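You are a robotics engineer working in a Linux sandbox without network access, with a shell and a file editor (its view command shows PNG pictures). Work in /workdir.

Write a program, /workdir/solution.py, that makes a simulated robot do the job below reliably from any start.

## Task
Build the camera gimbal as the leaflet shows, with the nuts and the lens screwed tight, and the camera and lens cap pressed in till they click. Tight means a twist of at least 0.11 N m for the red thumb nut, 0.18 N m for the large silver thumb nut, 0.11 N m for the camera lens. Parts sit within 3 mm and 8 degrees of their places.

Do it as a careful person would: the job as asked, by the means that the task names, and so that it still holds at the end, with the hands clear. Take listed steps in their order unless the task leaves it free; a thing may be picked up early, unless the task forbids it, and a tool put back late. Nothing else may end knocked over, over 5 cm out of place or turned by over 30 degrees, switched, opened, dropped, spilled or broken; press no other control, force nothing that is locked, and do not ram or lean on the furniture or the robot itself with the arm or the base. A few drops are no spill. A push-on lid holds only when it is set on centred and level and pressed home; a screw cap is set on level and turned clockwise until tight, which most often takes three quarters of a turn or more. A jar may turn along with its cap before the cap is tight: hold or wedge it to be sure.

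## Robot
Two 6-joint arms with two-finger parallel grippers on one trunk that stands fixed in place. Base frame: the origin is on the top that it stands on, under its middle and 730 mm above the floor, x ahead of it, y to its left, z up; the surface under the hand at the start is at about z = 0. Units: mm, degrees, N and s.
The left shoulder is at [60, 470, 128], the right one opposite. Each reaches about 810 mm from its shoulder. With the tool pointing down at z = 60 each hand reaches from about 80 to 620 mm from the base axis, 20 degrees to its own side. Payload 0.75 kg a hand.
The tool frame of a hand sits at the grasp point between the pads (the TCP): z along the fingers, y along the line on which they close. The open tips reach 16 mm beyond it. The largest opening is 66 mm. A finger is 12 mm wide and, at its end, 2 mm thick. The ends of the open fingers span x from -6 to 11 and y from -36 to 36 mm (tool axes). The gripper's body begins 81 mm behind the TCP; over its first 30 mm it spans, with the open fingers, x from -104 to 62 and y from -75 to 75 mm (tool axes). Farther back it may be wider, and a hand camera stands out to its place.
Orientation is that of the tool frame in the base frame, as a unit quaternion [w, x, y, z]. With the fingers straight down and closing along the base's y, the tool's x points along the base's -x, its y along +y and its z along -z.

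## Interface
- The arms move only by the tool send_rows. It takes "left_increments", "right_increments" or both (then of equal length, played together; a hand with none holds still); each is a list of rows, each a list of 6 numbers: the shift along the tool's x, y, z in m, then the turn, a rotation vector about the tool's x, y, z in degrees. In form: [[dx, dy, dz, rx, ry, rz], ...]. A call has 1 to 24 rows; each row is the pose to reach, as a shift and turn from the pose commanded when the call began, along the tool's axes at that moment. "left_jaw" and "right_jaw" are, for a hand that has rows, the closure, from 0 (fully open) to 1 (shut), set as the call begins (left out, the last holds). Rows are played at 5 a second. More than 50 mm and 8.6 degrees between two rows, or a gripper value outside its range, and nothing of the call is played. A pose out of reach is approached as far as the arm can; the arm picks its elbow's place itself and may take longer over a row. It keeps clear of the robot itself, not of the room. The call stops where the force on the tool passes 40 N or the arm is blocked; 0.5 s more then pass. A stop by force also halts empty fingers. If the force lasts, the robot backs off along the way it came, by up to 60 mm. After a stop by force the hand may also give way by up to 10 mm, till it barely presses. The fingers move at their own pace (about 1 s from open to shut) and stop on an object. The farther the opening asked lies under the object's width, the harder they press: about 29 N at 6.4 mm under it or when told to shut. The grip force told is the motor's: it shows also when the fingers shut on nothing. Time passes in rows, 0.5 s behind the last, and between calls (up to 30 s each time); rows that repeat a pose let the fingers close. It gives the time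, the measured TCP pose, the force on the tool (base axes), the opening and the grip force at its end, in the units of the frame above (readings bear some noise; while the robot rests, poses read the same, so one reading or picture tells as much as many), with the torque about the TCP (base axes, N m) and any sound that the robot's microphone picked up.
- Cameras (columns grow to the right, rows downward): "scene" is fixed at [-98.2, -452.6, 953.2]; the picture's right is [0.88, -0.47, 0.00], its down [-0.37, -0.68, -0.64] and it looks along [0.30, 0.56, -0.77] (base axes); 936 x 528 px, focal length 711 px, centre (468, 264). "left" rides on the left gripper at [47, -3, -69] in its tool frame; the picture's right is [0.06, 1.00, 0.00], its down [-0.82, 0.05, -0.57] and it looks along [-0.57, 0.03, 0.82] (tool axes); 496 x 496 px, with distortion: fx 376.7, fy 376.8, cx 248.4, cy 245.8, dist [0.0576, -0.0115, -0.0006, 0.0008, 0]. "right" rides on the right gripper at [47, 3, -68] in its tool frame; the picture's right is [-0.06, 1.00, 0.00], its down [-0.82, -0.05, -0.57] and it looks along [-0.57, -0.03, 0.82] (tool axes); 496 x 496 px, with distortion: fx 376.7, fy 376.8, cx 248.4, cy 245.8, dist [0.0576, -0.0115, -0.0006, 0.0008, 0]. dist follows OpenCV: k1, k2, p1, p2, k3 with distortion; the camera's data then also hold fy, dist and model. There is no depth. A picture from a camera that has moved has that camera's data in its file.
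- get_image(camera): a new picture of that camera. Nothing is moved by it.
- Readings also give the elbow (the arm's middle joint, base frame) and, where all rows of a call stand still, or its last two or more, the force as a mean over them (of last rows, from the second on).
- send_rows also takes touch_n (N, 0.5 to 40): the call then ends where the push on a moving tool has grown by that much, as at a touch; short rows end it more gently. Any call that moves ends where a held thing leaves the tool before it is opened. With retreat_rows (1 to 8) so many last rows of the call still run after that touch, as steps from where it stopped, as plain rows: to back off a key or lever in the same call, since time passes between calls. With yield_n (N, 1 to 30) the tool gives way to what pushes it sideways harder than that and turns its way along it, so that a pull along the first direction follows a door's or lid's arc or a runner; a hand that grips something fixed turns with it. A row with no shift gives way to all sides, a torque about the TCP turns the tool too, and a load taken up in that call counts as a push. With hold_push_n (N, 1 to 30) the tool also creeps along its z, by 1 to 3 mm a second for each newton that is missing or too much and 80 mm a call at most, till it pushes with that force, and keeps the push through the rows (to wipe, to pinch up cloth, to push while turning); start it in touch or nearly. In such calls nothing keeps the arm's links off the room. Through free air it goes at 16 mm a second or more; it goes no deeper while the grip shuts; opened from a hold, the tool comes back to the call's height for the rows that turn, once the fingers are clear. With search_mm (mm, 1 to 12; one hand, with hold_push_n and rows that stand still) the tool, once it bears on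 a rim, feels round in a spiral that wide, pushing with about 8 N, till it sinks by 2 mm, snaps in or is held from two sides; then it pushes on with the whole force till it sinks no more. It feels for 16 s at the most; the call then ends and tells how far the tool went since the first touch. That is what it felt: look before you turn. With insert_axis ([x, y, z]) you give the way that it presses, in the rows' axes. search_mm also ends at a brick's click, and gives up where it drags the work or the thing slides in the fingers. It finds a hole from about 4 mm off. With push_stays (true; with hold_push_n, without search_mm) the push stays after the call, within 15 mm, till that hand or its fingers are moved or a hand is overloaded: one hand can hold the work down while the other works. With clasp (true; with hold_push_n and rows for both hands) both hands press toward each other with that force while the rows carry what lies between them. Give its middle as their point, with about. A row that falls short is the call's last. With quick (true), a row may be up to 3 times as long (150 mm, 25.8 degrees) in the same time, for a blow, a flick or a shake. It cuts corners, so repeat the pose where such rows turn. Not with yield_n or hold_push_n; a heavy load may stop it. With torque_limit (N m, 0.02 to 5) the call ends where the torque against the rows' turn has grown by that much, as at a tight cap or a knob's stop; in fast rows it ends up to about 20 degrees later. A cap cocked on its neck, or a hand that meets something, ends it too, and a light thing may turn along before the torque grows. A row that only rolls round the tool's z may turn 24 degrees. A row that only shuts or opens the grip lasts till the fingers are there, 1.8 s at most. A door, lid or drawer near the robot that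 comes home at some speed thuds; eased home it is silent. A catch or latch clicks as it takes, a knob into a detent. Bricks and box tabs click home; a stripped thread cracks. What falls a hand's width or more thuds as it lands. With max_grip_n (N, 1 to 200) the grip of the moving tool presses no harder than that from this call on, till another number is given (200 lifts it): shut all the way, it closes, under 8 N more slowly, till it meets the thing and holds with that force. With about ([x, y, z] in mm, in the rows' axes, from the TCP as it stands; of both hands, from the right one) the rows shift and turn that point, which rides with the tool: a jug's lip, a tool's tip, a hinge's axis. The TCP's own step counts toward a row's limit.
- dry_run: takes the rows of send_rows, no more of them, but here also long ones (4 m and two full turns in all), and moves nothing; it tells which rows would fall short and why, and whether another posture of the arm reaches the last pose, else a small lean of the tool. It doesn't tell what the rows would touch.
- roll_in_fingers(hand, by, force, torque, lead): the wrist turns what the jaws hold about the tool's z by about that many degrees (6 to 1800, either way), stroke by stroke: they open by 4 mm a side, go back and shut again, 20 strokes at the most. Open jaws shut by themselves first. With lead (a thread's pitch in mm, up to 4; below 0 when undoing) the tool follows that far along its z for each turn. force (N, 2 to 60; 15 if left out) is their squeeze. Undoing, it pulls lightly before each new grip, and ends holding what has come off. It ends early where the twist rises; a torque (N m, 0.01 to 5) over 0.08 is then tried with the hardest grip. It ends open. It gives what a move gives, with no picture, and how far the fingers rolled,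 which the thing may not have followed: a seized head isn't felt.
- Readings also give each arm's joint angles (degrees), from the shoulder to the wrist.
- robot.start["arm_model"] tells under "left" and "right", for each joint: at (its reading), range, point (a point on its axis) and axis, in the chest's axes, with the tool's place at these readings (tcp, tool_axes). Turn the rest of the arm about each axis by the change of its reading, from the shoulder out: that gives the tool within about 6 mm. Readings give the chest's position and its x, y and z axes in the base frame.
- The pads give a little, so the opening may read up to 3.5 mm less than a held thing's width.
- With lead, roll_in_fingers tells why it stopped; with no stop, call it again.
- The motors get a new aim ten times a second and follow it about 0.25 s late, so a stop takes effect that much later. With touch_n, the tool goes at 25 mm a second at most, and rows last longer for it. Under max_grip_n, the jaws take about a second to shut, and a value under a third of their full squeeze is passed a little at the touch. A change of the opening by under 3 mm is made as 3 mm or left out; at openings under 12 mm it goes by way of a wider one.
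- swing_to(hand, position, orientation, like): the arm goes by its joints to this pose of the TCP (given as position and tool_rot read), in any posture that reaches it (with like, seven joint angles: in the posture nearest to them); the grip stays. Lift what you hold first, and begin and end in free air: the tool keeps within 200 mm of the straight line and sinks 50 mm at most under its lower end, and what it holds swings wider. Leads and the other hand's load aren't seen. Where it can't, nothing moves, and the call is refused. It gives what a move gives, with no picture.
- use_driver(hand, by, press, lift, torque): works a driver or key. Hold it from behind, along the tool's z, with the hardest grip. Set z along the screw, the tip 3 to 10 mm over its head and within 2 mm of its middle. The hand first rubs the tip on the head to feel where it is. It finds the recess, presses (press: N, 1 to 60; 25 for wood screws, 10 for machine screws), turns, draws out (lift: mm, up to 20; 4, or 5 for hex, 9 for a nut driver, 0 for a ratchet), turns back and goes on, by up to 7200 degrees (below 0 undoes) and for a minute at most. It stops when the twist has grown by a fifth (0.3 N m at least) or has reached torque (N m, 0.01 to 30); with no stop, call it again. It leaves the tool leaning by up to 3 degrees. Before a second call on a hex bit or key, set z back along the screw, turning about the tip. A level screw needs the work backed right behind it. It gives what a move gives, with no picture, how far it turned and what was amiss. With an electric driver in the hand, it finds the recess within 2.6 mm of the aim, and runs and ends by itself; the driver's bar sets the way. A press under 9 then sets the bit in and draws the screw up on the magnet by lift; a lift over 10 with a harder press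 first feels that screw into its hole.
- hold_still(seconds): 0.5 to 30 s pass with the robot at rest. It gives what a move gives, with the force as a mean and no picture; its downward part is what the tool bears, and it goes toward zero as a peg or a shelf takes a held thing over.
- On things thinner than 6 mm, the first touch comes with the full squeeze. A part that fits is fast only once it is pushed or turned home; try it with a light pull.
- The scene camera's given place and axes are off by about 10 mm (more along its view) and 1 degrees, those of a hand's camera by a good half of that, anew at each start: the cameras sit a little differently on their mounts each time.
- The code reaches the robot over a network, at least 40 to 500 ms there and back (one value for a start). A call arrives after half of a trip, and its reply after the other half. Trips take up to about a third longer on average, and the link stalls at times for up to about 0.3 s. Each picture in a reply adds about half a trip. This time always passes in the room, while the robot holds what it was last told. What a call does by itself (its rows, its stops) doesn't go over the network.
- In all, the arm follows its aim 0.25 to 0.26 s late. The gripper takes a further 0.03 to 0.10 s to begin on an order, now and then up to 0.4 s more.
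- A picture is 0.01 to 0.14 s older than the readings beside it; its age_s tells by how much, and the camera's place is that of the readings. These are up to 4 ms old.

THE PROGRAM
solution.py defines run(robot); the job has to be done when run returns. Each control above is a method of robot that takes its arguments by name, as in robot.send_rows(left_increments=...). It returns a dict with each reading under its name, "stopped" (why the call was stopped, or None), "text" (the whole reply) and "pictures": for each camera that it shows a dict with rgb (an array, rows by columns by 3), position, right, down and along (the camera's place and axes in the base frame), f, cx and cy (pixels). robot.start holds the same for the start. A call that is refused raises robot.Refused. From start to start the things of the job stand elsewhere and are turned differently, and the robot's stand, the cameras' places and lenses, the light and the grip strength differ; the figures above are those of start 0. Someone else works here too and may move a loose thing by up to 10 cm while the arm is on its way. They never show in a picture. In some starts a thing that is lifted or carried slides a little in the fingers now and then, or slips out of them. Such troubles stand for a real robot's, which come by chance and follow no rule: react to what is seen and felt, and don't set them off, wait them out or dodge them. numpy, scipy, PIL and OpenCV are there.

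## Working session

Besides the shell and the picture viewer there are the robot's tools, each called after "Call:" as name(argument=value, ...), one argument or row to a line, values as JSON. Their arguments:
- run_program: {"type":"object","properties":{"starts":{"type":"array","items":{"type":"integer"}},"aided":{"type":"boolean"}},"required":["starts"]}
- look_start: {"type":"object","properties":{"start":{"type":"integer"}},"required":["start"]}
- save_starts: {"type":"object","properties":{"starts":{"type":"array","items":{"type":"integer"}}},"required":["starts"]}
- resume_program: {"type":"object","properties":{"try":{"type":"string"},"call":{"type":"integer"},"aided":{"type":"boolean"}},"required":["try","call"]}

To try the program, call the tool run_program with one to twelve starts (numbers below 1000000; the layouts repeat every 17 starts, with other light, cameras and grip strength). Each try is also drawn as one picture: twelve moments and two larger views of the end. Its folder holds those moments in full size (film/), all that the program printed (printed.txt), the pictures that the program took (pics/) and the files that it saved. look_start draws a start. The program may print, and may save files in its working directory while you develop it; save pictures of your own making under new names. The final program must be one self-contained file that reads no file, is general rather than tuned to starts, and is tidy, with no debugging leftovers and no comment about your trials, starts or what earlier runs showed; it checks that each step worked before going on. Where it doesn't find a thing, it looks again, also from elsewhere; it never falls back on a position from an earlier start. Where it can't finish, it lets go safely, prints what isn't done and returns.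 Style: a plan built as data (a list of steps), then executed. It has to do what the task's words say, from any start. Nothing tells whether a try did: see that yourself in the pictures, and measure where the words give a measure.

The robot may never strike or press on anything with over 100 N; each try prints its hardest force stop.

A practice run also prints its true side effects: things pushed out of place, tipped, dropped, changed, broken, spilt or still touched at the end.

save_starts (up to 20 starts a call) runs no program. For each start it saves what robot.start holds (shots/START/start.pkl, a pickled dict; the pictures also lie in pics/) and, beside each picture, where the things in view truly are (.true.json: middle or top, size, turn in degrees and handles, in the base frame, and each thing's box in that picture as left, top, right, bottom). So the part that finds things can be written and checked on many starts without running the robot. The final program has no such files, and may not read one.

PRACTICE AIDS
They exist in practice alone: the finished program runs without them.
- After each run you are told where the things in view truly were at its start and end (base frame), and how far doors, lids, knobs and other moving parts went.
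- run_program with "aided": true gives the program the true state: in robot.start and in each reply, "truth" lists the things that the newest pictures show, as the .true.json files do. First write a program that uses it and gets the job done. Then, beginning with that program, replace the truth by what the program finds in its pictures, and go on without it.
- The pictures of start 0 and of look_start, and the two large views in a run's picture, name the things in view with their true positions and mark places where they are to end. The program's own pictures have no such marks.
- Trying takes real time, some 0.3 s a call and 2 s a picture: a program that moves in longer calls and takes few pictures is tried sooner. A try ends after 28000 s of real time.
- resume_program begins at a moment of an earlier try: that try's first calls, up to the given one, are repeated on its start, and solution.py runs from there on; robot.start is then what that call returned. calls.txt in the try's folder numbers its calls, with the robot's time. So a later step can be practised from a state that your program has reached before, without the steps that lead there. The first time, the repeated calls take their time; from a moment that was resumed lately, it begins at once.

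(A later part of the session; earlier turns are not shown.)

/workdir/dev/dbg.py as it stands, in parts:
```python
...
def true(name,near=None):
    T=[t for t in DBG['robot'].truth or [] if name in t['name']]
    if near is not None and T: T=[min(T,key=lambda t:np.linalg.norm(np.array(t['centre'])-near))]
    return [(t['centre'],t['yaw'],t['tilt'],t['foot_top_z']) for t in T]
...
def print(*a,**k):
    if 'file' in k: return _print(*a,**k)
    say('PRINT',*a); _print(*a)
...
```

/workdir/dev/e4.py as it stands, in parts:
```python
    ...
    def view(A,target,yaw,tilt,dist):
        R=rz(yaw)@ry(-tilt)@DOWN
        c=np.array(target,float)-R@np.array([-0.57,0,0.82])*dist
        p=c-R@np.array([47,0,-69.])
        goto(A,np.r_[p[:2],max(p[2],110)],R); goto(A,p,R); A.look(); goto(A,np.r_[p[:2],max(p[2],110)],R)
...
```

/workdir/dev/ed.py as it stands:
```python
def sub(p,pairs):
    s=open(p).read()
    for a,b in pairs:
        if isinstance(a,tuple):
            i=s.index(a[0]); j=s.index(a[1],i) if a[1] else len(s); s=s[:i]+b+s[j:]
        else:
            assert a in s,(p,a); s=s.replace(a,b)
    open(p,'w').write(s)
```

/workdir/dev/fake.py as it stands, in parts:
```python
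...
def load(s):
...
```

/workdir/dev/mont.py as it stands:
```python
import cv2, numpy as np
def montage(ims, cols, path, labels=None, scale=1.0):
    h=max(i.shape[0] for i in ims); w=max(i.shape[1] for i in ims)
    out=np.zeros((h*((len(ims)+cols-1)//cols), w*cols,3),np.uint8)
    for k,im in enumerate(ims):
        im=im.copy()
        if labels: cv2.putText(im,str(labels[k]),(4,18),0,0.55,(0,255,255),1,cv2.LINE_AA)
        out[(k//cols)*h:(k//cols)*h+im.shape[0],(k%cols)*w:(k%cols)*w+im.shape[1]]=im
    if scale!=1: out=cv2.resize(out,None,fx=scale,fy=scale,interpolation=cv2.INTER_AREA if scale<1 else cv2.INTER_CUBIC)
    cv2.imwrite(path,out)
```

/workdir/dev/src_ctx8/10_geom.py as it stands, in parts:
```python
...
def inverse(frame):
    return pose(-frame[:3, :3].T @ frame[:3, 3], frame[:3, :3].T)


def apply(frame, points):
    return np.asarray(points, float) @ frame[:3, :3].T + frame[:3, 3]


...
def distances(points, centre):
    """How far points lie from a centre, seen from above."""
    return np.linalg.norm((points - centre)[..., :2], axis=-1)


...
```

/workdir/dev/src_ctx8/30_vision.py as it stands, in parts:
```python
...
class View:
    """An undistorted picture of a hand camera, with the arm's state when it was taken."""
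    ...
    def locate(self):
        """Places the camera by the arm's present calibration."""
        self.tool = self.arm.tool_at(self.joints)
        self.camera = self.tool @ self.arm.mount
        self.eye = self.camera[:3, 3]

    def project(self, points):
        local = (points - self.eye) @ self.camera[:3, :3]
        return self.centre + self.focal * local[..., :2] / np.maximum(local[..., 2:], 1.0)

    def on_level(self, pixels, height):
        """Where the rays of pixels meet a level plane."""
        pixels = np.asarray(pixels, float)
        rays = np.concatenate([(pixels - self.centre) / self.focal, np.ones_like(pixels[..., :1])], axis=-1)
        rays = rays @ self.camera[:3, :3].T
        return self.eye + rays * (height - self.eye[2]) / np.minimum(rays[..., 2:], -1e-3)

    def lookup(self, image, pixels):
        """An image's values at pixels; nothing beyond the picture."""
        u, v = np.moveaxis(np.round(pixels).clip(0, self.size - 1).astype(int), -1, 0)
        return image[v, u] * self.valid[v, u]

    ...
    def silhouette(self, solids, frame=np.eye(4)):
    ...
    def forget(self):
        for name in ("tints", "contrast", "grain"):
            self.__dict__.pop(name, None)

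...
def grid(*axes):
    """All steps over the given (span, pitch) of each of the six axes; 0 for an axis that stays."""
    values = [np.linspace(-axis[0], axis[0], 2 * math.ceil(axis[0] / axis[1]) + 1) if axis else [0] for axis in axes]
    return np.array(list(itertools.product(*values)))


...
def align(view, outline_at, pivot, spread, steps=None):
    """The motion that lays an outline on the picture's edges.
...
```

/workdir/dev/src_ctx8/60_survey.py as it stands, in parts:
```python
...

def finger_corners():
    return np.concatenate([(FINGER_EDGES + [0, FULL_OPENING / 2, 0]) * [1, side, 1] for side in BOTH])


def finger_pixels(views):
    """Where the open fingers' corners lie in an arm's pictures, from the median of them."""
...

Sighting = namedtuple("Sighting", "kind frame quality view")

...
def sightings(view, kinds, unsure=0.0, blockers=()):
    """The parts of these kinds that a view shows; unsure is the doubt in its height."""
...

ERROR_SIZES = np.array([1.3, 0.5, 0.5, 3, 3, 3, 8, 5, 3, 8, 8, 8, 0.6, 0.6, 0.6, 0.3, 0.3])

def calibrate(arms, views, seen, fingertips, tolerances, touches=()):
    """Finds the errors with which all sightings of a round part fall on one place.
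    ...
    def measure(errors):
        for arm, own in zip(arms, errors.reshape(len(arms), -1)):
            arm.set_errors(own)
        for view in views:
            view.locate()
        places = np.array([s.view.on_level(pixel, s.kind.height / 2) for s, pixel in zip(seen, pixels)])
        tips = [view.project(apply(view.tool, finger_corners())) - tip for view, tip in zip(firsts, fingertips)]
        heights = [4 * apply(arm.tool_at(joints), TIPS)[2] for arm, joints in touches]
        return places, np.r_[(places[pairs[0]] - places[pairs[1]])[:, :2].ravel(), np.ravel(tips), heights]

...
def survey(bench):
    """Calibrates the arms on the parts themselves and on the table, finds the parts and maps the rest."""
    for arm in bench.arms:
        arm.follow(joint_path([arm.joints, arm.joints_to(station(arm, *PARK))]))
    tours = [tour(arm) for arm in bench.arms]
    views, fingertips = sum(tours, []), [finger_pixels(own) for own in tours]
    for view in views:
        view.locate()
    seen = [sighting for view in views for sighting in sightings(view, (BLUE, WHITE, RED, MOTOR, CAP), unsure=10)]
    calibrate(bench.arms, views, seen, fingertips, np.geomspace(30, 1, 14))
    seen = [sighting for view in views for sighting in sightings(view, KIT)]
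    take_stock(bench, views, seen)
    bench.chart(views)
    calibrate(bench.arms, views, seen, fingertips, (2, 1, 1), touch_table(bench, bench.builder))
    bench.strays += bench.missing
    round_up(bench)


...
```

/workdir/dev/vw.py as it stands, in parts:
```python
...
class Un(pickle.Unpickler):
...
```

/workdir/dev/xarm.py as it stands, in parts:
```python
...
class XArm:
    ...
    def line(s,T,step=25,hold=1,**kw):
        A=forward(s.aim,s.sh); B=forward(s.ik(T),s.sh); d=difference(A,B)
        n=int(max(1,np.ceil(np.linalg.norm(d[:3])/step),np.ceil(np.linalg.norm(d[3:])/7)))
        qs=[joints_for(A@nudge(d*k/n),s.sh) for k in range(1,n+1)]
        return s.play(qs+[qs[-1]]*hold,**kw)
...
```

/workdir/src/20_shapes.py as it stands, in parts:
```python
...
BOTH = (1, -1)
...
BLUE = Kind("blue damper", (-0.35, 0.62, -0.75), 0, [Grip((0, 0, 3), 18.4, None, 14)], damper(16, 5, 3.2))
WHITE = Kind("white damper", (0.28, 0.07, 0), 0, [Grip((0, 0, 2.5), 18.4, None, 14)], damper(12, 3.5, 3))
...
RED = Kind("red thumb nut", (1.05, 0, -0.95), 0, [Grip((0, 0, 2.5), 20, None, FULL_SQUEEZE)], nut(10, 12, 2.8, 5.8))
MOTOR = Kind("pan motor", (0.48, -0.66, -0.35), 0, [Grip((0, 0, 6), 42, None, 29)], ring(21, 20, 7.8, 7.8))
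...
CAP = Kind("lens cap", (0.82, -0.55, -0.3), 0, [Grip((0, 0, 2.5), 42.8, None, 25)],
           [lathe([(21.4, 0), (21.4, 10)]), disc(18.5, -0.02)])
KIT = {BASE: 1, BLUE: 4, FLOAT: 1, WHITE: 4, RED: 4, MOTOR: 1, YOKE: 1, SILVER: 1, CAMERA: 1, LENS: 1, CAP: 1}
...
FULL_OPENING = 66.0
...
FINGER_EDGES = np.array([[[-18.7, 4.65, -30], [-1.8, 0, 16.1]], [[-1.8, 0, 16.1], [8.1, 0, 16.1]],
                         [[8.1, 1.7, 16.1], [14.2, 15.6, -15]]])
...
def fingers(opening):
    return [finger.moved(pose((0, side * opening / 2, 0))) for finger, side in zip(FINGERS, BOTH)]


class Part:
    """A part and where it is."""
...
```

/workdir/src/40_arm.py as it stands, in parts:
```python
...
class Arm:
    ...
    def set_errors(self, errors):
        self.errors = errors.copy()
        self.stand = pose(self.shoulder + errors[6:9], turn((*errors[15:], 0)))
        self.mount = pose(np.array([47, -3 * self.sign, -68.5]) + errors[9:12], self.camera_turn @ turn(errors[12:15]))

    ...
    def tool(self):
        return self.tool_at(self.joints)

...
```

```bash
cd /workdir; awk '/STEP set out/{t=1} t' runs/046_start26/log.txt | cut -c1-190 | grep -v "  dry \|CHECK" | sed 's/  */ /g' | head -75
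```

```text
[153 240s] STEP set out the mounting plate
[153 240s] site [354. 222. 0.] base [362.34 181.25 23.5 ]
[157 242s] fit spot q 0.92 n 98 at [271.2 202.47 0. ] moved [0.33 0.23 0. ] [ 0. -0. -0.]
[159 246s] settle 1 [0.29 0.04 0.04]
[161 250s] picked blue damper by left lean 0 at [271. 202.] tcp [270.85 203.12 47.35] tilt 0.6 q6 15 w 16.3 Fz -2.9 Mz -0.02 part [270.37 203.88 27.91]
[172 266s] feel_down True 7 tcp [320.85 364.61 18.91] tilt 1.6 q6 5 w 16.3 Fz 6.82 Mz -0.01 part [319.64 365.1 -0.5 ]
[175 269s] fit spot q 0.84 n 96 at [318.84 365.36 0. ] moved [-0.8 0.26 0. ] [-0. 0. -0.]
[175 269s] put down
[179 272s] fit spot q 0.91 n 84 at [290.23 279.74 -0. ] moved [ 0.6 0.2 -0. ] [-0. -0. 0.]
[183 279s] settle 3 [ 0.02 -0.82 0.78]
[185 282s] picked red thumb nut by left lean 0 at [290. 280.] tcp [289.2 279.06 48.81] tilt 0.2 q6 -0 w 18.5 Fz -3.5 Mz -0.02 part [288.29 279.91 29.52]
[193 293s] feel_down True 4 tcp [444.41 401.37 18.8 ] tilt 0.5 q6 10 w 18.5 Fz 5.71 Mz 0.02 part [443.1 401.9 -0.47]
[196 296s] fit spot q 0.88 n 84 at [442.63 401.95 -0. ] moved [-0.47 0.04 -0. ] [ 0. -0. -0.]
[196 296s] put down
[200 299s] fit spot q 0.85 n 97 at [409.15 289.81 0. ] moved [-0.05 0.32 0. ] [0. 0. 0.]
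[203 305s] settle 2 [-0.28 -0.29 0.5 ]
[205 308s] picked blue damper by left lean 0 at [409. 290.] tcp [408.8 289.18 48.72] tilt 0.2 q6 -0 w 16.3 Fz -2.3 Mz -0.01 part [408.13 289.47 28.91]
[210 316s] feel_down True 1 tcp [195.31 194.79 28.94] tilt 1.3 q6 4 w 16.3 Fz 10.04 Mz 0.03 part [195.17 195.03 9.12]
[213 319s] fit spot q 0.46 n 101 at [195.43 186.96 0. ] moved [ 0.26 -8.07 0. ] [-0. 0. -0.]
[213 319s] fit spot q 0.87 n 100 at [196.42 211.67 -0. ] moved [ 1.25 16.63 -0. ] [-0. -0. -0.]
[213 319s] put down
[217 322s] fit spot q 0.56 n 107 at [362.75 181.27 -0. ] moved [ 0.41 0.02 -0. ] [-0. 0. 0.4]
[224 335s] settle 6 [-0.19 -0.3 0.6 ]
[226 338s] picked mounting plate by left lean 0 at [363. 181.] tcp [399.71 225.87 62.24] tilt 0.5 q6 2 w 4.1 Fz -4.5 Mz -0.02 part [361.63 181.59 25.4 ]
[234 348s] feel_down True 4 tcp [389.78 272.47 36.17] tilt 0.6 q6 -3 w 4.1 Fz 8.63 Mz -0.07 part [359.41 222.72 -0.85]
[237 351s] fit spot q 0.54 n 106 at [361.11 221.25 -0. ] moved [ 1.71 -1.47 -0. ] [-0. 0. 2.1]
[237 351s] put down
[237 351s] STEP put on the blue damper 1
[241 355s] fit spot q 0.84 n 97 at [196.45 211.97 0. ] moved [0.03 0.3 0. ] [-0. -0. 0.]
[245 362s] settle 3 [ 0.28 -0.5 -0.1 ]
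[247 365s] picked blue damper by left lean 0 at [196. 212.] tcp [196.94 211.87 49.66] tilt 0.3 q6 -0 w 16.3 Fz -3.0 Mz 0.05 part [196.31 213.24 30.56]
[250 367s] HOLD blue damper q 0.60 [-3.9 0.4 5.9 -1.4 -4.2 -0. ] w 16.3 est [315.7 257.3 87. ] true [([317.0, 364.0, 8.0], -171.0, 0, [0.0, 16.0])]
[250 367s] fit check_hold q 0.37 n 83 at [315.24 257.25 79.02] moved [-0.48 -0.05 -0. ] [0. 0. 0.]
[250 367s] fit spot q 0.64 n 237 at [317. 259.11 -0. ] moved [ 0.76 0.47 -0. ] [ 0. 0. -0.8]
[250 367s] fit find_axis q 0.53 n 47 at [316.6 259.32 -0. ] moved [-0.39 0.21 -0. ] [-0. -0. 0.]
[256 378s] settle 5 [-0. 0.01 0.96]
[257 379s] dip 5.0 went 3.6 tcp [318. 258.47 65.46] tilt 0.5 q6 1 w 16.3 Fz 3.5 Mz 0.01 part [316.43 259.57 46.36]
[258 381s] dip 2.2 went 0.1 tcp [318.1 258.47 65.36] tilt 0.5 q6 1 w 16.3 Fz 5.6 Mz 0.02 part [316.52 259.57 46.26]
[259 386s] wiggle tcp [318.2 258.07 65.36] tilt 0.5 q6 2 w 16.3 Fz 6.7 Mz 0.0 part [316.63 259.17 46.26]
[260 388s] dip 2.2 went -0.0 tcp [318.22 258.07 65.37] tilt 0.6 q6 1 w 16.3 Fz 3.1 Mz -0.02 part [316.63 259.22 46.27]
[261 393s] wiggle tcp [318.3 257.46 65.76] tilt 0.5 q6 1 w 16.3 Fz 7.1 Mz 0.01 part [316.73 258.56 46.66]
[262 394s] dip 2.2 went 0.0 tcp [318.3 257.46 65.76] tilt 0.5 q6 1 w 16.3 Fz 4.2 Mz -0.01 part [316.73 258.56 46.66]
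[266 397s] HOLD blue damper q 0.63 [-4.3 0.7 5.9 -0.7 -4.1 -0. ] w 16.3 est [314.9 259.4 88.7] true [([317.0, 364.0, 8.0], -171.0, 0, [0.0, 16.0])]
[266 397s] fit check_hold q 0.37 n 84 at [314.9 259.33 80.72] moved [-0.07 -0.05 -0. ] [0. 0. 0.]
[266 397s] fit spot q 0.66 n 237 at [317.15 259.27 -0. ] moved [ 0.15 0.16 -0. ] [0. 0. 0.1]
[266 397s] fit find_axis q 0.57 n 47 at [316.68 259.54 -0. ] moved [-0.47 0.27 -0. ] [ 0. -0. -0.]
[271 405s] settle 4 [-0.03 -0.08 0.22]
[272 407s] dip 4.2 went 2.5 tcp [318.74 258.67 65.84] tilt 0.3 q6 1 w 16.3 Fz 0.0 Mz -0.01 part [317.15 259.56 46.72]
[273 408s] dip 2.2 went 0.2 tcp [318.64 258.79 65.63] tilt 0.2 q6 1 w 16.3 Fz 4.2 Mz -0.01 part [317.01 259.69 46.52]
[274 414s] wiggle tcp [318.94 258.28 65.62] tilt 0.2 q6 2 w 16.3 Fz 3.6 Mz 0.05 part [317.31 259.19 46.51]
[275 416s] dip 2.2 went 0.0 tcp [319.03 258.28 65.62] tilt 0.2 q6 2 w 16.3 Fz 6.8 Mz -0.03 part [317.41 259.19 46.51]
[276 421s] wiggle tcp [318.54 256.98 65.61] tilt 0.1 q6 1 w 16.3 Fz 3.6 Mz 0.0 part [316.89 257.89 46.51]
[277 422s] dip 2.2 went 0.0 tcp [318.55 256.99 65.6 ] tilt 0.2 q6 1 w 16.3 Fz 3.9 Mz 0.02 part [316.86 257.92 46.5 ]
[281 425s] HOLD blue damper q 0.62 [-4.4 0.8 6.3 -0.4 -3.7 -0. ] w 16.3 est [316.2 262. 87.5] true [([317.0, 364.0, 8.0], -171.0, 0, [0.0, 16.0])]
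[281 425s] fit check_hold q 0.34 n 83 at [316.38 261.98 79.53] moved [ 0.12 -0.03 -0. ] [0. 0. 0.]
[281 425s] fit spot q 0.67 n 236 at [316.87 259.39 -0. ] moved [-0.28 0.12 -0. ] [0. 0. 0.2]
[281 425s] fit find_axis q 0.61 n 46 at [316.37 259.82 -0. ] moved [-0.5 0.43 -0. ] [ 0. -0. -0.]
[285 432s] settle 3 [ 0.2 -0.1 0.73]
[286 433s] dip 4.7 went 2.6 tcp [316.96 259.72 66.22] tilt 0.2 q6 2 w 16.3 Fz 1.1 Mz 0.01 part [315.43 260.62 47.12]
[287 435s] dip 2.2 went 1.1 tcp [316.97 259.93 65.12] tilt 0.3 q6 2 w 16.3 Fz 0.2 Mz -0.02 part [315.38 260.89 46.02]
[288 440s] wiggle tcp [317.49 259.99 63.65] tilt 0.5 q6 2 w 16.3 Fz 1.2 Mz -0.04 part [315.92 261.02 44.55]
[289 442s] dip 2.2 went 1.5 tcp [317.39 260.29 62.15] tilt 0.8 q6 2 w 16.3 Fz 0.1 Mz -0.01 part [315.77 261.38 43.06]
[292 447s] feel_down True 2 tcp [317.22 260.37 24.54] tilt 0.4 q6 2 w 17.0 Fz 6.49 Mz 0.02 part [315.53 261.27 5.45]
[295 450s] fit spot q 0.61 n 285 at [316.56 261.11 0. ] moved [-0.31 1.71 0. ] [-0. -0. -0.4]
[295 450s] fit confirm q 0.73 n 63 at [316.63 261.05 5.93] moved [ 0.07 -0.05 -0.07] [-0. -0. -0.]
[295 450s] colour confirm blue damper 2.10 [ 0.31 0.06 -0.51]
[298 452s] fit spot q 0.65 n 456 at [316.54 260.57 -0. ] moved [-0.02 -0.53 -0. ] [ 0. 0. -0.]
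[298 452s] fit confirm q 0.68 n 82 at [316.16 260.81 5.98] moved [-0.38 0.23 -0.02] [-0. -0. -0.]
[298 452s] colour confirm blue damper 2.09 [ 0.31 0.06 -0.55]
[301 455s] fit spot q 0.66 n 303 at [316.59 260.49 -0. ] moved [ 0.04 -0.08 -0. ] [-0. 0. -0.]
[301 455s] fit confirm q 0.76 n 79 at [316.32 260.5 6.13] moved [-0.26 0.01 0.13] [ 0. -0. -0.]
[301 455s] colour confirm blue damper 2.05 [ 0.32 0.08 -0.22]
[304 460s] fit spot q 0.62 n 370 at [317.15 261.12 -0. ] moved [ 0.57 0.63 -0. ] [ 0. 0. -0.2]
[304 460s] fit confirm q 0.63 n 68 at [317.13 261.21 5.98] moved [-0.02 0.09 -0.02] [-0. -0. 0.]
[304 460s] colour confirm blue damper 2.16 [ 0.31 0.04 -0.59]
```

```bash
cd /workdir; grep -h " parts \[" runs/046_start26/log.txt | sed 's/thumb nut//g; s/ damper//g' | cut -c1-700; cat runs/046_start24/pics/00[3-9]*.json | head -c 900; ls runs/046_start24/pics | head -30 | tr '\n' ' '; cat dev/vw.py; cat dev/show.py
```

```text
[153 240s]  parts [('white', 365, 73), ('blue', 271, 202), ('camera', 392, -4), ('lens', 209, -88), ('lens cap', 450, -124), ('white', 248, 163), ('pan motor', 278, -1), ('white', 390, 356), ('red ', 290, 280), ('blue', 409, 289), ('red ', 436, 87), ('mounting plate', 362, 181), ('red ', 248, 279), ('silver ', 237, -200), ('yoke', 204, 71), ('white', 242, 330), ('red ', 195, 448), ('blue', 186, 259), ('floating plate', 434, 541), ('blue', 177, 535)] missing []
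{"position": [317.1, 458.2, 286.0], "right": [-0.0238, 0.9997, 0.0119], "down": [0.9204, 0.0173, 0.3904], "along": [0.3901, 0.0202, -0.9206], "f": 376.7, "cx": 248.4, "cy": 245.8, "fy": 376.8, "dist": [0.0576, -0.0115, -0.0006, 0.0008, 0], "model": "radial", "age_s": 0.045}000_left.json 000_left.png 000_right.json 000_right.png 000_scene.json 000_scene.png 008_left.json 008_left.png 012_left.json 012_left.png 015_left.json 015_left.png 019_left.json 019_left.png 023_left.json 023_left.png 026_left.json 026_left.png 030_left.json 030_left.png 034_left.json 034_left.png 038_left.json 038_left.png 042_left.json 042_left.png 045_left.json 045_left.png 049_left.json 049_left.png # loads kept views: from vw import *; v,truth,tag,parts=loadv('043_start13',463)
import glob,os,sys,pickle
exec(''.join(open(f).read() for f in sorted(glob.glob('/workdir/src/*.py'))))
np.set_printoptions(suppress=True,precision=2,linewidth=220); cv2.setNumThreads(1)
def pname(k): return k.name+('/%d'%k.upright.postures.index(k) if k is not k.upright and k in k.upright.postures else '')
KINDS={pname(p):p for k in KIT for p in k.postures}
class R: Refused=ZeroDivisionError
class Un(pickle.Unpickler):
    def persistent_load(s,k): return R if k=='robot' else BASE.grips if k=='grips' else globals()[k[6:]] if k.startswith('class ') else KINDS[k]
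    def find_class(s,m,n): return globals()[n] if n in('Bench','Arm','Part','Kind','Solid','Grip','View') else super().find_class(m,n)
def loadv(run,n): return Un(open(f'/workdir/runs/{run}/views/{n:04d}.pkl','rb')).load()
def crop(v,p,r=40,size=240,label=''):
    u=v.project(np.array(p,float)); s=r*v.focal[0]/np.linalg.norm(np.array(p)-v.eye)
    M=np.array([[size/2/s,0,size/2-u[0]*size/2/s],[0,size/2/s,size/2-u[1]*size/2/s]])
    im=cv2.warpAffine((255*(v.rgb[:,:,::-1]/255.)**.7).astype(np.uint8),M,(size,size),flags=cv2.INTER_CUBIC)
    cv2.putText(im,label,(3,14),0,.45,(255,255,255),1); return im
def sheet(ims,cols,path='/workdir/view/a.png'):
    ims=ims+[np.zeros_like(ims[0])]*(-len(ims)%cols)
    cv2.imwrite(path,np.vstack([np.hstack(ims[i:i+cols]) for i in range(0,len(ims),cols)]))
import sys,cv2,glob,os
from mont import montage
run=glob.glob(f'runs/{sys.argv[1]}*')[0]; cols=int(sys.argv[2]); scale=float(sys.argv[3])
calls=[int(l.split()[0]) for l in open(run+'/calls.txt') if 'get_image' in l]; pics=sorted([p for p in glob.glob(run+'/pics/*.png') if int(os.path.basename(p).split('_')[0])>0],key=lambda p:int(os.path.basename(p).split('_')[0]))
P=dict(zip(calls[::-1],pics[::-1]))
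if os.path.exists('view/a.png'): os.remove('view/a.png')
ims=[cv2.imread(f'{run}/fits/{int(n):04d}.jpg') if glob.glob(f'{run}/fits/{int(n):04d}.jpg') else cv2.resize((255*(cv2.imread(P[int(n)])/255.)**.7).astype('uint8'),None,fx=2,fy=2) for n in sys.argv[4:]]
montage([cv2.resize(i,None,fx=scale,fy=scale,interpolation=cv2.INTER_AREA) for i in ims],cols,'view/a.png',sys.argv[4:])
```

```bash
cd /workdir; ls -d runs/04[2-6]* | tr '\n' ' '; cat > dev/sv.py <<'E'
# survey views of a run: from sv import *; bench,tours=survey_of('046_start24')
from vw import *
import json,re
def survey_of(run):
    d=f'/workdir/runs/{run}'
    ck=min(int(os.path.basename(f)[:-4]) for f in glob.glob(d+'/ck/*.pkl'))
    n,bench,_=Un(open(f'{d}/ck/{ck}.pkl','rb')).load()
    L=pickle.load(open(d+'/sends.pkl','rb'))
    calls=[int(l.split()[0]) for l in open(d+'/calls.txt') if 'get_image' in l]
    pics=sorted([p for p in glob.glob(d+'/pics/*.png') if int(os.path.basename(p).split('_')[0])>0],key=lambda p:int(os.path.basename(p).split('_')[0]))
    tours={a.side:[] for a in bench.arms}; bench.old=[a.errors.copy() for a in bench.arms]
    for a in bench.arms: a.set_errors(np.zeros(17)); a.held=None
    for c,p in list(zip(calls,pics))[:36]:
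        side=p.split('_')[-1][:-4]; a=[x for x in bench.arms if x.side==side][0]
        s=[r for r in L if r[0]<c and r[1]==side][-1]; a.joints,a.opening=s[3],s[7]
        j=json.load(open(p[:-3]+'json')); j['rgb']=cv2.imread(p)[:,:,::-1].copy(); tours[side].append(View(a,j))
    return bench,[tours['left'],tours['right']]
def truth_of(start):
    T={}
    for f in glob.glob(f'/workdir/shots/{start%17}/pics/*.true.json')+glob.glob(f'/workdir/shots/{start%17}/*.true.json'):
        j=json.load(open(f)); 
        for t in (j if isinstance(j,list) else j.get('things',[])): T[(t['name'],*t['centre'])]=t
    return list(T.values())
E
cat > dev/t30.py <<'E'
from sv import *
bench,tours=survey_of(sys.argv[1]); views=sum(tours,[]); tips=[finger_pixels(o) for o in tours]
print([a.errors[9:12] for a in bench.arms])
for v in views: v.locate()
seen=[s for v in views for s in sightings(v,(BLUE,WHITE,RED,MOTOR,CAP),unsure=10)]
for i,v in enumerate(views): print(i,v.arm.side[0],' '.join('%s(%d,%d)'%(s.kind.name[:3],*s.frame[:2,3]) for s in seen if s.view is v))
calibrate(bench.arms,views,seen,tips,np.geomspace(30,1,14))
print(*[a.errors for a in bench.arms],sep='\n')
seen=[s for v in views for s in sightings(v,KIT)]
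for i,v in enumerate(views):
    if i>=18: print(i,v.arm.side[0],' '.join('%s(%d,%d)'%(s.kind.name[:6],*s.frame[:2,3]) for s in seen if s.view is v))
print([(t['name'][:12],t['centre'][:2]) for t in truth_of(int(sys.argv[1].split('start')[1]))])
E
time python3 dev/t30.py 046_start24
```

```text
runs/042_start1 runs/042_start10 runs/042_start11 runs/042_start12 runs/042_start2 runs/042_start3 runs/042_start4 runs/042_start5 runs/042_start6 runs/042_start7 runs/042_start8 runs/042_start9 runs/043_start13 runs/043_start14 runs/043_start15 runs/043_start16 runs/044_start18 runs/044_start19 runs/044_start20 runs/044_start21 runs/044_start32 runs/044_start33 runs/045_start18 runs/046_start22 runs/046_start23 runs/046_start24 runs/046_start25 runs/046_start26 runs/046_start27 [array([ 1.74, -2.6 , -0.04]), array([2.78, 1.93, 5.36])]
0 l 
1 l red(185,360) blu(138,336)
2 l blu(304,218)
3 l blu(302,213) red(258,325) red(187,363) blu(137,333)
4 l whi(173,-60) red(337,57) whi(149,16) whi(244,52) whi(301,112) blu(127,113) blu(300,211) whi(222,176) red(107,180) red(258,326) red(187,362) blu(135,331)
5 l red(337,63) whi(304,118) blu(305,215) whi(227,180)
6 l whi(176,-66) red(339,61) whi(151,14) whi(302,113) blu(129,114) blu(302,211) whi(224,176) red(109,188)
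7 l whi(158,15) whi(184,-61) blu(137,115)
8 l pan(119,-223) blu(124,-138) whi(180,-60) whi(157,19)
9 l blu(308,214) red(340,68) whi(307,116)
10 l red(192,374) blu(144,336) red(262,338) blu(310,215) whi(231,181) whi(309,118) red(342,69)
11 l 
12 l red(338,64) whi(304,118) blu(305,214) whi(227,179) blu(133,117)
13 l whi(155,28) red(334,64) whi(302,119) blu(302,218)
14 l whi(159,28) red(334,64) whi(306,122) whi(239,194) blu(307,222)
15 l blu(144,339) red(108,194) blu(137,123) whi(230,185) blu(308,220) whi(308,122) red(337,66)
16 l 
17 l 
18 r 
19 r 
20 r len(516,-266)
21 r len(529,-269)
22 r whi(167,36) whi(191,-45) blu(131,-128) pan(128,-203)
23 r 
24 r whi(319,134) red(351,86) blu(141,139) whi(160,33) whi(183,-47) blu(124,-127)
25 r blu(151,128) whi(170,26) blu(133,-130) whi(193,-52)
26 r blu(318,232) red(117,217) whi(237,196) blu(138,133) whi(314,131) red(345,82) whi(182,-50)
27 r len(500,-257)
28 r 
29 r len(512,-246)
30 r blu(132,-125)
31 r red(349,94) whi(185,-50)
32 r whi(202,-50)
33 r pan(132,-197) blu(139,-120)
34 r len(513,-272)
35 r 
[-0.97  0.27  0.21  0.07  0.73 -1.71 -1.7  -2.48  2.13  1.86 -2.38  0.03 -0.12  0.05  0.31  0.02 -0.15]
[  0.1   -0.15   1.39   0.49   1.38  -2.41   1.7    2.48 -10.17   2.79   2.71   5.48  -0.4   -0.18   0.16  -0.15  -0.57]
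18 r yoke(285,-361) mounti(267,-574)
19 r 
20 r lens c(504,-259)
21 r lens c(506,-262) camera(338,-194) lens(231,-295) yoke(285,-370)
22 r white (146,16) mounti(314,-58) white (172,-60) blue d(116,-140) pan mo(116,-216) lens(231,-306)
23 r camera(333,-198)
24 r white (217,179) white (296,118) red th(327,70) silver(233,76) white (145,17) mounti(314,-57) white (171,-59) blue d(114,-141)
25 r blue d(135,114) white (158,13) blue d(126,-146) white (184,-64) silver(248,72)
26 r blue d(296,215) red th(103,188) white (218,179) blue d(121,115) white (297,117) silver(234,74) red th(328,68) white (170,-63) mounti(314,-61)
27 r lens c(500,-262) camera(332,-194) mounti(310,-46)
28 r white (192,-440) yoke(286,-375) lens(232,-301) camera(340,-197)
29 r lens c(500,-252) yoke(281,-360)
30 r mounti(318,-50) camera(341,-198) blue d(115,-132) lens(231,-300)
31 r red th(327,68) white (170,-62) mounti(312,-61) camera(333,-208)
32 r white (174,-54) mounti(321,-55) camera(341,-205) lens(234,-305)
33 r pan mo(117,-214) blue d(116,-135) lens(234,-304) camera(342,-203) mounti(321,-55)
34 r lens c(499,-263)
35 r yoke(300,-552)
[('gimbal mount', [327.0, -53.0]), ('tall blue da', [131.0, -138.0]), ('short white ', [186.0, -57.0]), ('tall blue da', [306.0, 222.0]), ('short white ', [159.0, 21.0]), ('tall blue da', [135.0, 120.0]), ('short white ', [308.0, 125.0]), ('tall blue da', [138.0, 338.0]), ('short white ', [229.0, 185.0]), ('floating pla', [416.0, 229.0]), ('pan motor', [133.0, -214.0]), ('gimbal yoke', [301.0, -374.0]), ('red thumb nu', [188.0, 369.0]), ('red thumb nu', [257.0, 335.0]), ('red thumb nu', [115.0, 193.0]), ('red thumb nu', [340.0, 77.0])]
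real	0m37.327s
user	0m37.842s
sys	0m1.001s
```

```bash
cd /workdir; cat > dev/t31.py <<'E'
from sv import *
run=sys.argv[1]
bench,tours=survey_of(run); views=sum(tours,[]); tips=[finger_pixels(o) for o in tours]
for v in views: v.locate()
seen=[s for v in views for s in sightings(v,(BLUE,WHITE,RED,MOTOR,CAP),unsure=10)]
T=truth_of(int(run.split('start')[1])); key={BLUE:'blue',WHITE:'white',RED:'red th',MOTOR:'motor',CAP:'cap'}
for arm,tip in zip(bench.arms,tips):
    S=[]
    for s in seen:
        c=[np.array(t['centre']) for t in T if key[s.kind] in t['name']]
        if s.view.arm is arm and c:
            p=min(c,key=lambda p:distances(p,s.frame[:3,3]))
            if distances(p,s.frame[:3,3])<32: S.append((s,s.view.project(Part(s.kind,s.frame).middle),p))
    first=[v for v in views if v.arm is arm][0]
    def f(e):
        arm.set_errors(e); [v.locate() for v in views]
        return np.r_[np.ravel([(s.view.on_level(px,s.kind.height/2)-p)[:2] for s,px,p in S]),np.ravel(first.project(apply(first.tool,finger_corners()))-tip),e/ERROR_SIZES*.5]
    r=least_squares(f,arm.errors,loss='soft_l1'); R=f(r.x)[:2*len(S)].reshape(-1,2)
    print(arm.side,r.x)
    if arm.side=='right':
      for i,v in enumerate(views):
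        k=[j for j,x in enumerate(S) if x[0].view is v]
        if k: print(i,v.joints.round(0),' '.join('%s(%.1f,%.1f)'%(S[j][0].kind.name[:3],*R[j]) for j in k))
    else: print(R.std(0))
E
time python3 dev/t31.py 046_start24
```

```text
left [ 0.03  0.07  0.3   0.05  0.74 -1.71  4.24  0.08  1.2   1.9  -2.36  0.04 -0.15  0.03  0.31  0.   -0.07]
[0.25 0.39]
right [  1.03  -0.76   0.54  -0.22   2.42  -2.37  17.15   6.97 -19.6    2.91   3.78   5.79  -0.63  -0.8    0.19   0.05   0.34]
22 [ 65. -16. 112.  -0.  97.  -0.] whi(0.9,-2.7) whi(0.6,-0.6) blu(1.1,-0.2) pan(0.3,0.4)
24 [68.  6. 87. -0. 99. -0.] whi(0.2,1.0) red(0.1,1.4) blu(-0.3,0.2) whi(-0.6,0.7) whi(-0.9,1.4) blu(-1.0,1.0)
25 [  62.   28.   59.   15.   95. -105.] blu(8.6,0.1) whi(9.3,-2.1) blu(9.3,-1.7) whi(9.4,-2.0)
26 [ 60.  23.  64.   0.  93. -40.] blu(0.5,0.7) red(-0.1,-0.1) whi(-0.6,-0.0) blu(-1.3,-0.2) whi(-0.3,-1.3) red(-0.7,-1.8) whi(-1.6,-1.7)
30 [47. 10. 99. 12. 88.  9.] blu(-0.4,6.6)
31 [ 55.  -7. 119. -19.  61. -44.] red(-0.5,0.1) whi(-0.6,-2.0)
32 [ 22.   5.  92.  15.  85. -99.] whi(4.7,0.2)
33 [  40.   -9.  107.   -0.   61. -150.] pan(-0.5,3.7) blu(-1.8,5.8)
real	0m10.083s
user	0m9.799s
sys	0m0.467s
```

```bash
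cd /workdir; sed -i 's|e/ERROR_SIZES\*.5|e/ERROR_SIZES*float(sys.argv[2])|; s|print(arm.side,r.x)|print(arm.side,r.x,turn_vector(arm.camera_turn),arm.shoulder)|' dev/t31.py; python3 dev/t31.py 046_start24 0.02; python3 dev/t31.py 046_start22 0.5; grep -n "" runs/046_start24/log.txt | head -8 | cut -c1-200
```

```text
left [ 0.03  0.07  0.32  0.05  0.73 -1.71  4.25  0.08  1.29  1.9  -2.35  0.04 -0.14  0.03  0.31  0.   -0.07] [-28.02 -26.44  83.6 ] [ 59.9 470.  128. ]
[0.25 0.39]
right [  1.04  -1.37   0.68  -0.15   2.46  -2.41  17.84   7.75 -19.1    2.96   3.83   5.84  -0.68  -0.83   0.2   -0.49   0.44] [-26.79 -28.54  90.15] [  59.9 -470.   128. ]
22 [ 65. -16. 112.  -0.  97.  -0.] whi(0.9,-3.0) whi(0.6,-0.8) blu(1.1,-0.3) pan(0.4,0.4)
24 [68.  6. 87. -0. 99. -0.] whi(0.1,0.9) red(0.1,1.4) blu(-0.3,0.1) whi(-0.6,0.7) whi(-0.9,1.5) blu(-1.0,1.0)
25 [  62.   28.   59.   15.   95. -105.] blu(8.4,0.2) whi(9.0,-2.0) blu(8.7,-2.0) whi(9.1,-2.0)
26 [ 60.  23.  64.   0.  93. -40.] blu(0.4,0.9) red(-0.1,-0.1) whi(-0.6,0.1) blu(-1.4,-0.0) whi(-0.3,-1.0) red(-0.6,-1.4) whi(-1.8,-1.5)
30 [47. 10. 99. 12. 88.  9.] blu(-0.2,6.7)
31 [ 55.  -7. 119. -19.  61. -44.] red(-0.4,-0.1) whi(-0.5,-2.1)
32 [ 22.   5.  92.  15.  85. -99.] whi(5.3,-0.1)
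33 [  40.   -9.  107.   -0.   61. -150.] pan(-0.8,3.7) blu(-1.8,5.8)
left [ 1.37  0.22 -0.19 -4.22  0.18  2.93 -0.17  4.21 -0.45 -3.07  2.13 -3.31  0.08  0.46 -0.66 -0.67  0.07] [-28.13 -26.45  83.58] [ 60.  469.9 128.2]
[0.31 0.34]
right [ 0.79  0.64  0.02 -2.29 -0.78 -1.66 -3.1   1.22  0.3  -0.77 -5.34 -0.88  0.04  0.02  0.42 -0.14 -0.7 ] [-26.91 -28.53  90.17] [  60.  -470.1  128.2]
22 [ 65. -16. 112.  -0.  97.  -0.] blu(-0.6,-0.2) whi(0.0,0.2) pan(0.2,-0.1)
23 [ 48.  14.  76.   0. 102.  -0.] blu(-0.2,0.1) red(0.3,-0.3) whi(-0.3,-0.2) whi(-0.2,0.4) pan(0.7,-0.6)
24 [68.  6. 86.  0. 99. -0.] red(-0.1,-0.2) blu(0.2,-0.1) red(0.5,-0.4) blu(-0.6,-0.4) blu(-0.5,0.0) whi(0.2,0.3) pan(0.4,-0.0)
25 [  62.   28.   59.   15.   95. -105.] blu(0.5,-0.1) blu(-0.4,0.7)
26 [ 60.  23.  64.   0.  93. -40.] red(-0.1,-0.1) whi(0.2,0.5) red(0.1,0.4) blu(-0.5,0.1) blu(0.0,0.2) whi(-0.2,-0.2) whi(-0.0,0.3)
28 [ 55.   3.  92.  -0.  69. 150.] whi(-0.2,0.1)
30 [48. 10. 99. 13. 88.  9.] whi(0.0,0.3) pan(0.3,0.2)
31 [ 55.  -7. 119. -19.  62. -43.] red(0.3,-0.2) whi(-0.2,0.3)
32 [  22.    5.   93.   15.   85. -100.] whi(0.0,-0.2) pan(0.2,-0.1)
33 [  40.   -9.  108.   -0.   61. -150.] pan(-0.1,-0.5)
1:[0 0s] STEP find the parts
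2:[114 179s]  calib [-0.97  0.27  0.21  0.07  0.73 -1.71 -1.7  -2.48  2.13  1.86 -2.38  0.03 -0.12  0.05  0.31  0.02 -0.15] [  0.1   -0.15   1.39   0.49   1.38  -2.41   1.7    2.48 -10.17   2.79   2.7
3:[122 222s]   feel_down True 4 tcp [237.64 379.71  17.19] tilt 1.0 q6 3 w 5.5 Fz 10.82 Mz 0.01
4:[131 238s]   feel_down True 4 tcp [376.36 324.91  16.54] tilt 1.0 q6 2 w 5.5 Fz 8.76 Mz 0.0
5:[139 253s]   feel_down True 3 tcp [358.89  25.54  15.38] tilt 0.8 q6 2 w 5.5 Fz 7.12 Mz 0.01
6:[147 267s]   feel_down True 3 tcp [270.87 169.25  16.18] tilt 0.6 q6 3 w 5.5 Fz 10.36 Mz -0.04
7:[148 269s]  calib [-0.99  0.09  0.24  0.09  0.83 -1.7  -1.94 -2.52  0.35  1.89 -2.41  0.03 -0.14  0.06  0.31 -0.08 -0.17] [ 0.13 -0.09  1.6   0.6   1.24 -2.37  1.94  2.52 -8.49  2.81  2.83  5.51 -0.
8:[148 269s]  parts [('red thumb nut', 327, 69), ('white damper', 297, 117), ('blue damper', 296, 215), ('white damper', 171, -64), ('silver thumb nut', 235, 76), ('white damper', 219, 179), ('mountin
```

```bash
cd /workdir; sed 's|np.ravel(first.project(apply(first.tool,finger_corners()))-tip)|0*np.ravel(tip)|' dev/t31.py > dev/t32.py; cat >> dev/t32.py <<'E'
v=copy.copy(tours[1][0]); im=np.median([o.rgb for o in tours[1]],axis=0).astype(np.uint8)[:,:,::-1]; im=cv2.resize((255*(im/255.)**.5).astype(np.uint8),None,fx=2,fy=2)
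for P,c in((tips[1],(0,0,255)),(v.project(apply(v.tool,finger_corners())),(255,255,0))):
    for a,b in P: cv2.line(im,tuple((a*2).astype(int)),tuple((b*2).astype(int)),c,1)
cv2.imwrite('view/a.png',im)
E
python3 dev/t32.py 046_start24 0.3
```

```text
left [ 0.02 -0.01  0.32  0.06  0.75 -1.44  4.29 -0.11  1.09  2.26 -2.57  0.32 -0.23  0.18  0.07  0.06 -0.08] [-28.02 -26.44  83.6 ] [ 59.9 470.  128. ]
[0.25 0.38]
right [ 0.14 -0.2   0.38 -0.36  1.43 -2.95  6.13  1.    0.34 -4.55 -4.61 22.14 -0.41  0.48  0.22 -0.22 -0.14] [-26.79 -28.54  90.15] [  59.9 -470.   128. ]
22 [ 65. -16. 112.  -0.  97.  -0.] whi(-0.0,-0.3) whi(-0.1,0.2) blu(0.3,-0.2) pan(-0.2,-0.1)
24 [68.  6. 87. -0. 99. -0.] whi(0.4,0.1) red(0.0,-0.0) blu(-0.1,0.7) whi(0.0,-0.1) whi(-0.1,0.3) blu(0.3,-0.0)
25 [  62.   28.   59.   15.   95. -105.] blu(-0.3,0.6) whi(-0.0,-0.2) blu(0.1,-0.2) whi(-0.1,0.1)
26 [ 60.  23.  64.   0.  93. -40.] blu(0.1,0.3) red(0.6,-0.6) whi(-0.2,-0.1) blu(-0.3,-0.0) whi(-0.1,-0.5) red(-0.3,-0.4) whi(0.0,-0.3)
30 [47. 10. 99. 12. 88.  9.] blu(0.3,0.2)
31 [ 55.  -7. 119. -19.  61. -44.] red(-0.2,-0.1) whi(-0.2,-0.0)
32 [ 22.   5.  92.  15.  85. -99.] whi(-0.0,0.1)
33 [  40.   -9.  107.   -0.   61. -150.] pan(-0.1,0.1) blu(0.4,0.3)
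```

View /workdir/view/a.png

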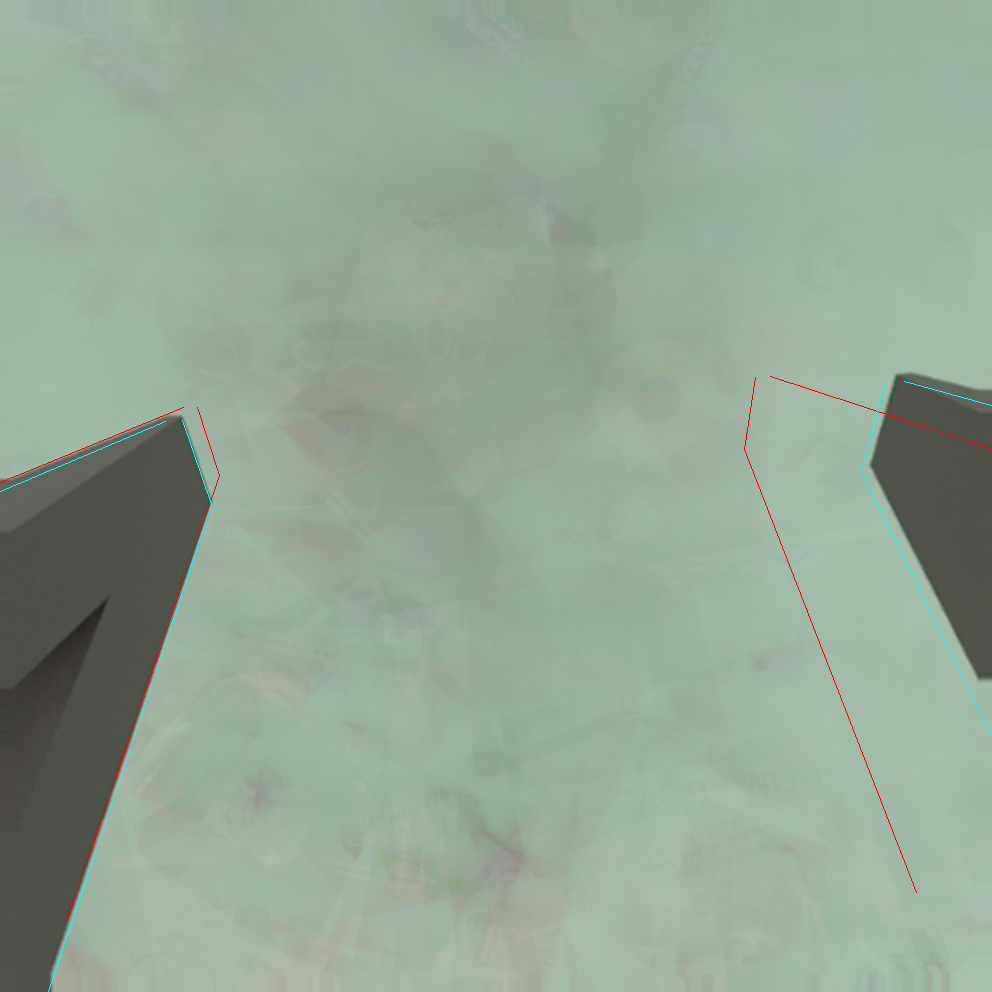

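```bash
cd /workdir; python3 - <<'E'
import sys; sys.path.insert(0,'dev')
from ed import sub
sub('src/60_survey.py',[
(('def finger_corners','Sighting = '),'''def find_fingers(views):
    """Points on the open fingers' edges and their pixels, from the median of an arm's pictures."""
    view = copy.copy(views[0])
    view.rgb = np.median([other.rgb for other in views], axis=0).astype(np.uint8)
    view.forget()
    edges = np.concatenate([(FINGER_EDGES + [0, FULL_OPENING / 2, 0]) * [1, side, 1] for side in BOTH])
    lines = [np.linspace(a, b, 14)[1:-1] for a, b in edges]
    local = np.concatenate(lines)
    points = apply(view.tool, local)
    tangents = np.concatenate([np.gradient(line, axis=0) for line in lines]) @ view.tool[:3, :3].T
    found = align(view, lambda motion: (apply(motion, points), tangents @ motion[:3, :3].T), view.camera,
                  np.array([8, 8, 15, 0.6, 0.6, 0.6]), grid((16, 0.7), (16, 0.7), (36, 1.5), 0, 0, 0))
    pixels = view.project(apply(found.frame, points))
    shift = (inverse(found.frame @ view.tool) @ view.camera - view.arm.mount)[:3, 3]
    view.arm.set_errors(view.arm.errors + np.r_[np.zeros(9), shift, np.zeros(5)])
    shown = view.lookup(view.valid, pixels)
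    return local[shown], pixels[shown]


'''),
('tips = [view.project(apply(view.tool, finger_corners())) - tip for view, tip in zip(firsts, fingertips)]',
 'tips = np.concatenate([view.project(apply(view.tool, local)) - shown for view, (local, shown) in zip(firsts, fingertips)])'),
('np.ravel(tips), heights]','tips.ravel() / 2, heights]'),
('finger_pixels(own)','find_fingers(own)'),
('8, 5, 3, 8, 8, 8, 0.6','8, 5, 3, 10, 8, 12, 0.6'),
])
E
cat > dev/t33.py <<'E'
from sv import *
import time
bench,tours=survey_of('046_start22'); rng=np.random.default_rng(0); arm=bench.arms[0]; v0=tours[0][0]; bad=0
for i in range(24):
    s=rng.uniform(-1,1,3)*[12,12,33]; rot=rng.normal(0,.5,3); e=np.zeros(17); e[9:12]=arm.camera_turn@s; e[12:15]=rot
    arm.set_errors(e); v=copy.copy(v0); v.opening=66; v.locate(); m=v.silhouette(v.fingers())
    v.rgb=cv2.GaussianBlur(np.where(m[...,None],[25,25,22],arm.mat).astype(np.uint8),(0,0),.8); true=copy.copy(v)
    arm.set_errors(np.zeros(17)); v.locate(); t=time.time(); L,P=find_fingers([v])
    print(s.round(0),'err',(arm.camera_turn.T@(arm.errors[9:12]-e[9:12])).round(1),len(L),'px %.1f'%abs(true.project(apply(true.tool,L))-P).max(),'%.1fs'%(time.time()-t))
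E
python3 dev/t33.py
```

```text
[  3.  -6. -30.] err [-0.2  0.2 -0.7] 72 px 2.0 2.0s
[3. 6. 3.] err [-0.2  0.1 -0.4] 65 px 1.8 1.9s
[  9. -11.  15.] err [ 0.1  0.2 -0.2] 51 px 1.6 1.9s
[ -5.  -2. -31.] err [-0.4 -0.1 -0.6] 72 px 1.7 2.0s
[ 3. -3. 33.] err [ 0.1  0.1 -0.2] 34 px 0.9 2.0s
[  5.  -3. -24.] err [-0.  -0.2 -0.6] 72 px 1.9 2.0s
[-0.  9. 29.] err [-0.7 -0.1 -0.1] 39 px 6.1 1.9s
[ 2. -4. -7.] err [ 0.4 -0.  -0.4] 70 px 2.2 2.0s
[-10.   8.  19.] err [-0.4  0.2 -0.1] 48 px 1.5 2.0s
[-4. -8. -3.] err [-0.4 -0.2 -0.3] 68 px 2.1 2.0s
[ -2.  -7. -27.] err [ 0.1  0.3 -0.7] 72 px 2.0 2.0s
[-7. 11. -9.] err [ 0.1  0.5 -0.5] 68 px 1.9 2.1s
[-1. 11. -0.] err [ 0.2 -0.  -0.4] 66 px 1.8 2.0s
[11. -1. 17.] err [ 0.1 -0.4 -0.3] 48 px 2.7 2.1s
[-2.  6. 14.] err [ 0.1 -0.1 -0.3] 57 px 1.8 2.0s
[ 10.  11. -32.] err [-0.  -0.2 -0.7] 72 px 1.6 2.1s
[-8. 11. 26.] err [-0.4  0.3 -0. ] 40 px 1.1 2.0s
[  7.  10. -15.] err [ 0.3  0.3 -0.5] 70 px 1.8 2.0s
[-11.   6.   8.] err [-0.2 -0.1 -0.3] 58 px 1.6 2.0s
[ 6.  0. 28.] err [0.5 0.7 0.1] 41 px 1.3 2.1s
[-4. -2. 31.] err [0.3 0.9 0.4] 36 px 8.6 2.0s
[  9.  -7. -25.] err [ 0.4  0.1 -0.5] 72 px 2.0 2.0s
[  7.   1. -14.] err [ 0.3 -0.2 -0.5] 69 px 1.8 2.0s
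[11. -3.  3.] err [ 0.5  0.5 -0.2] 58 px 1.3 2.1s
```

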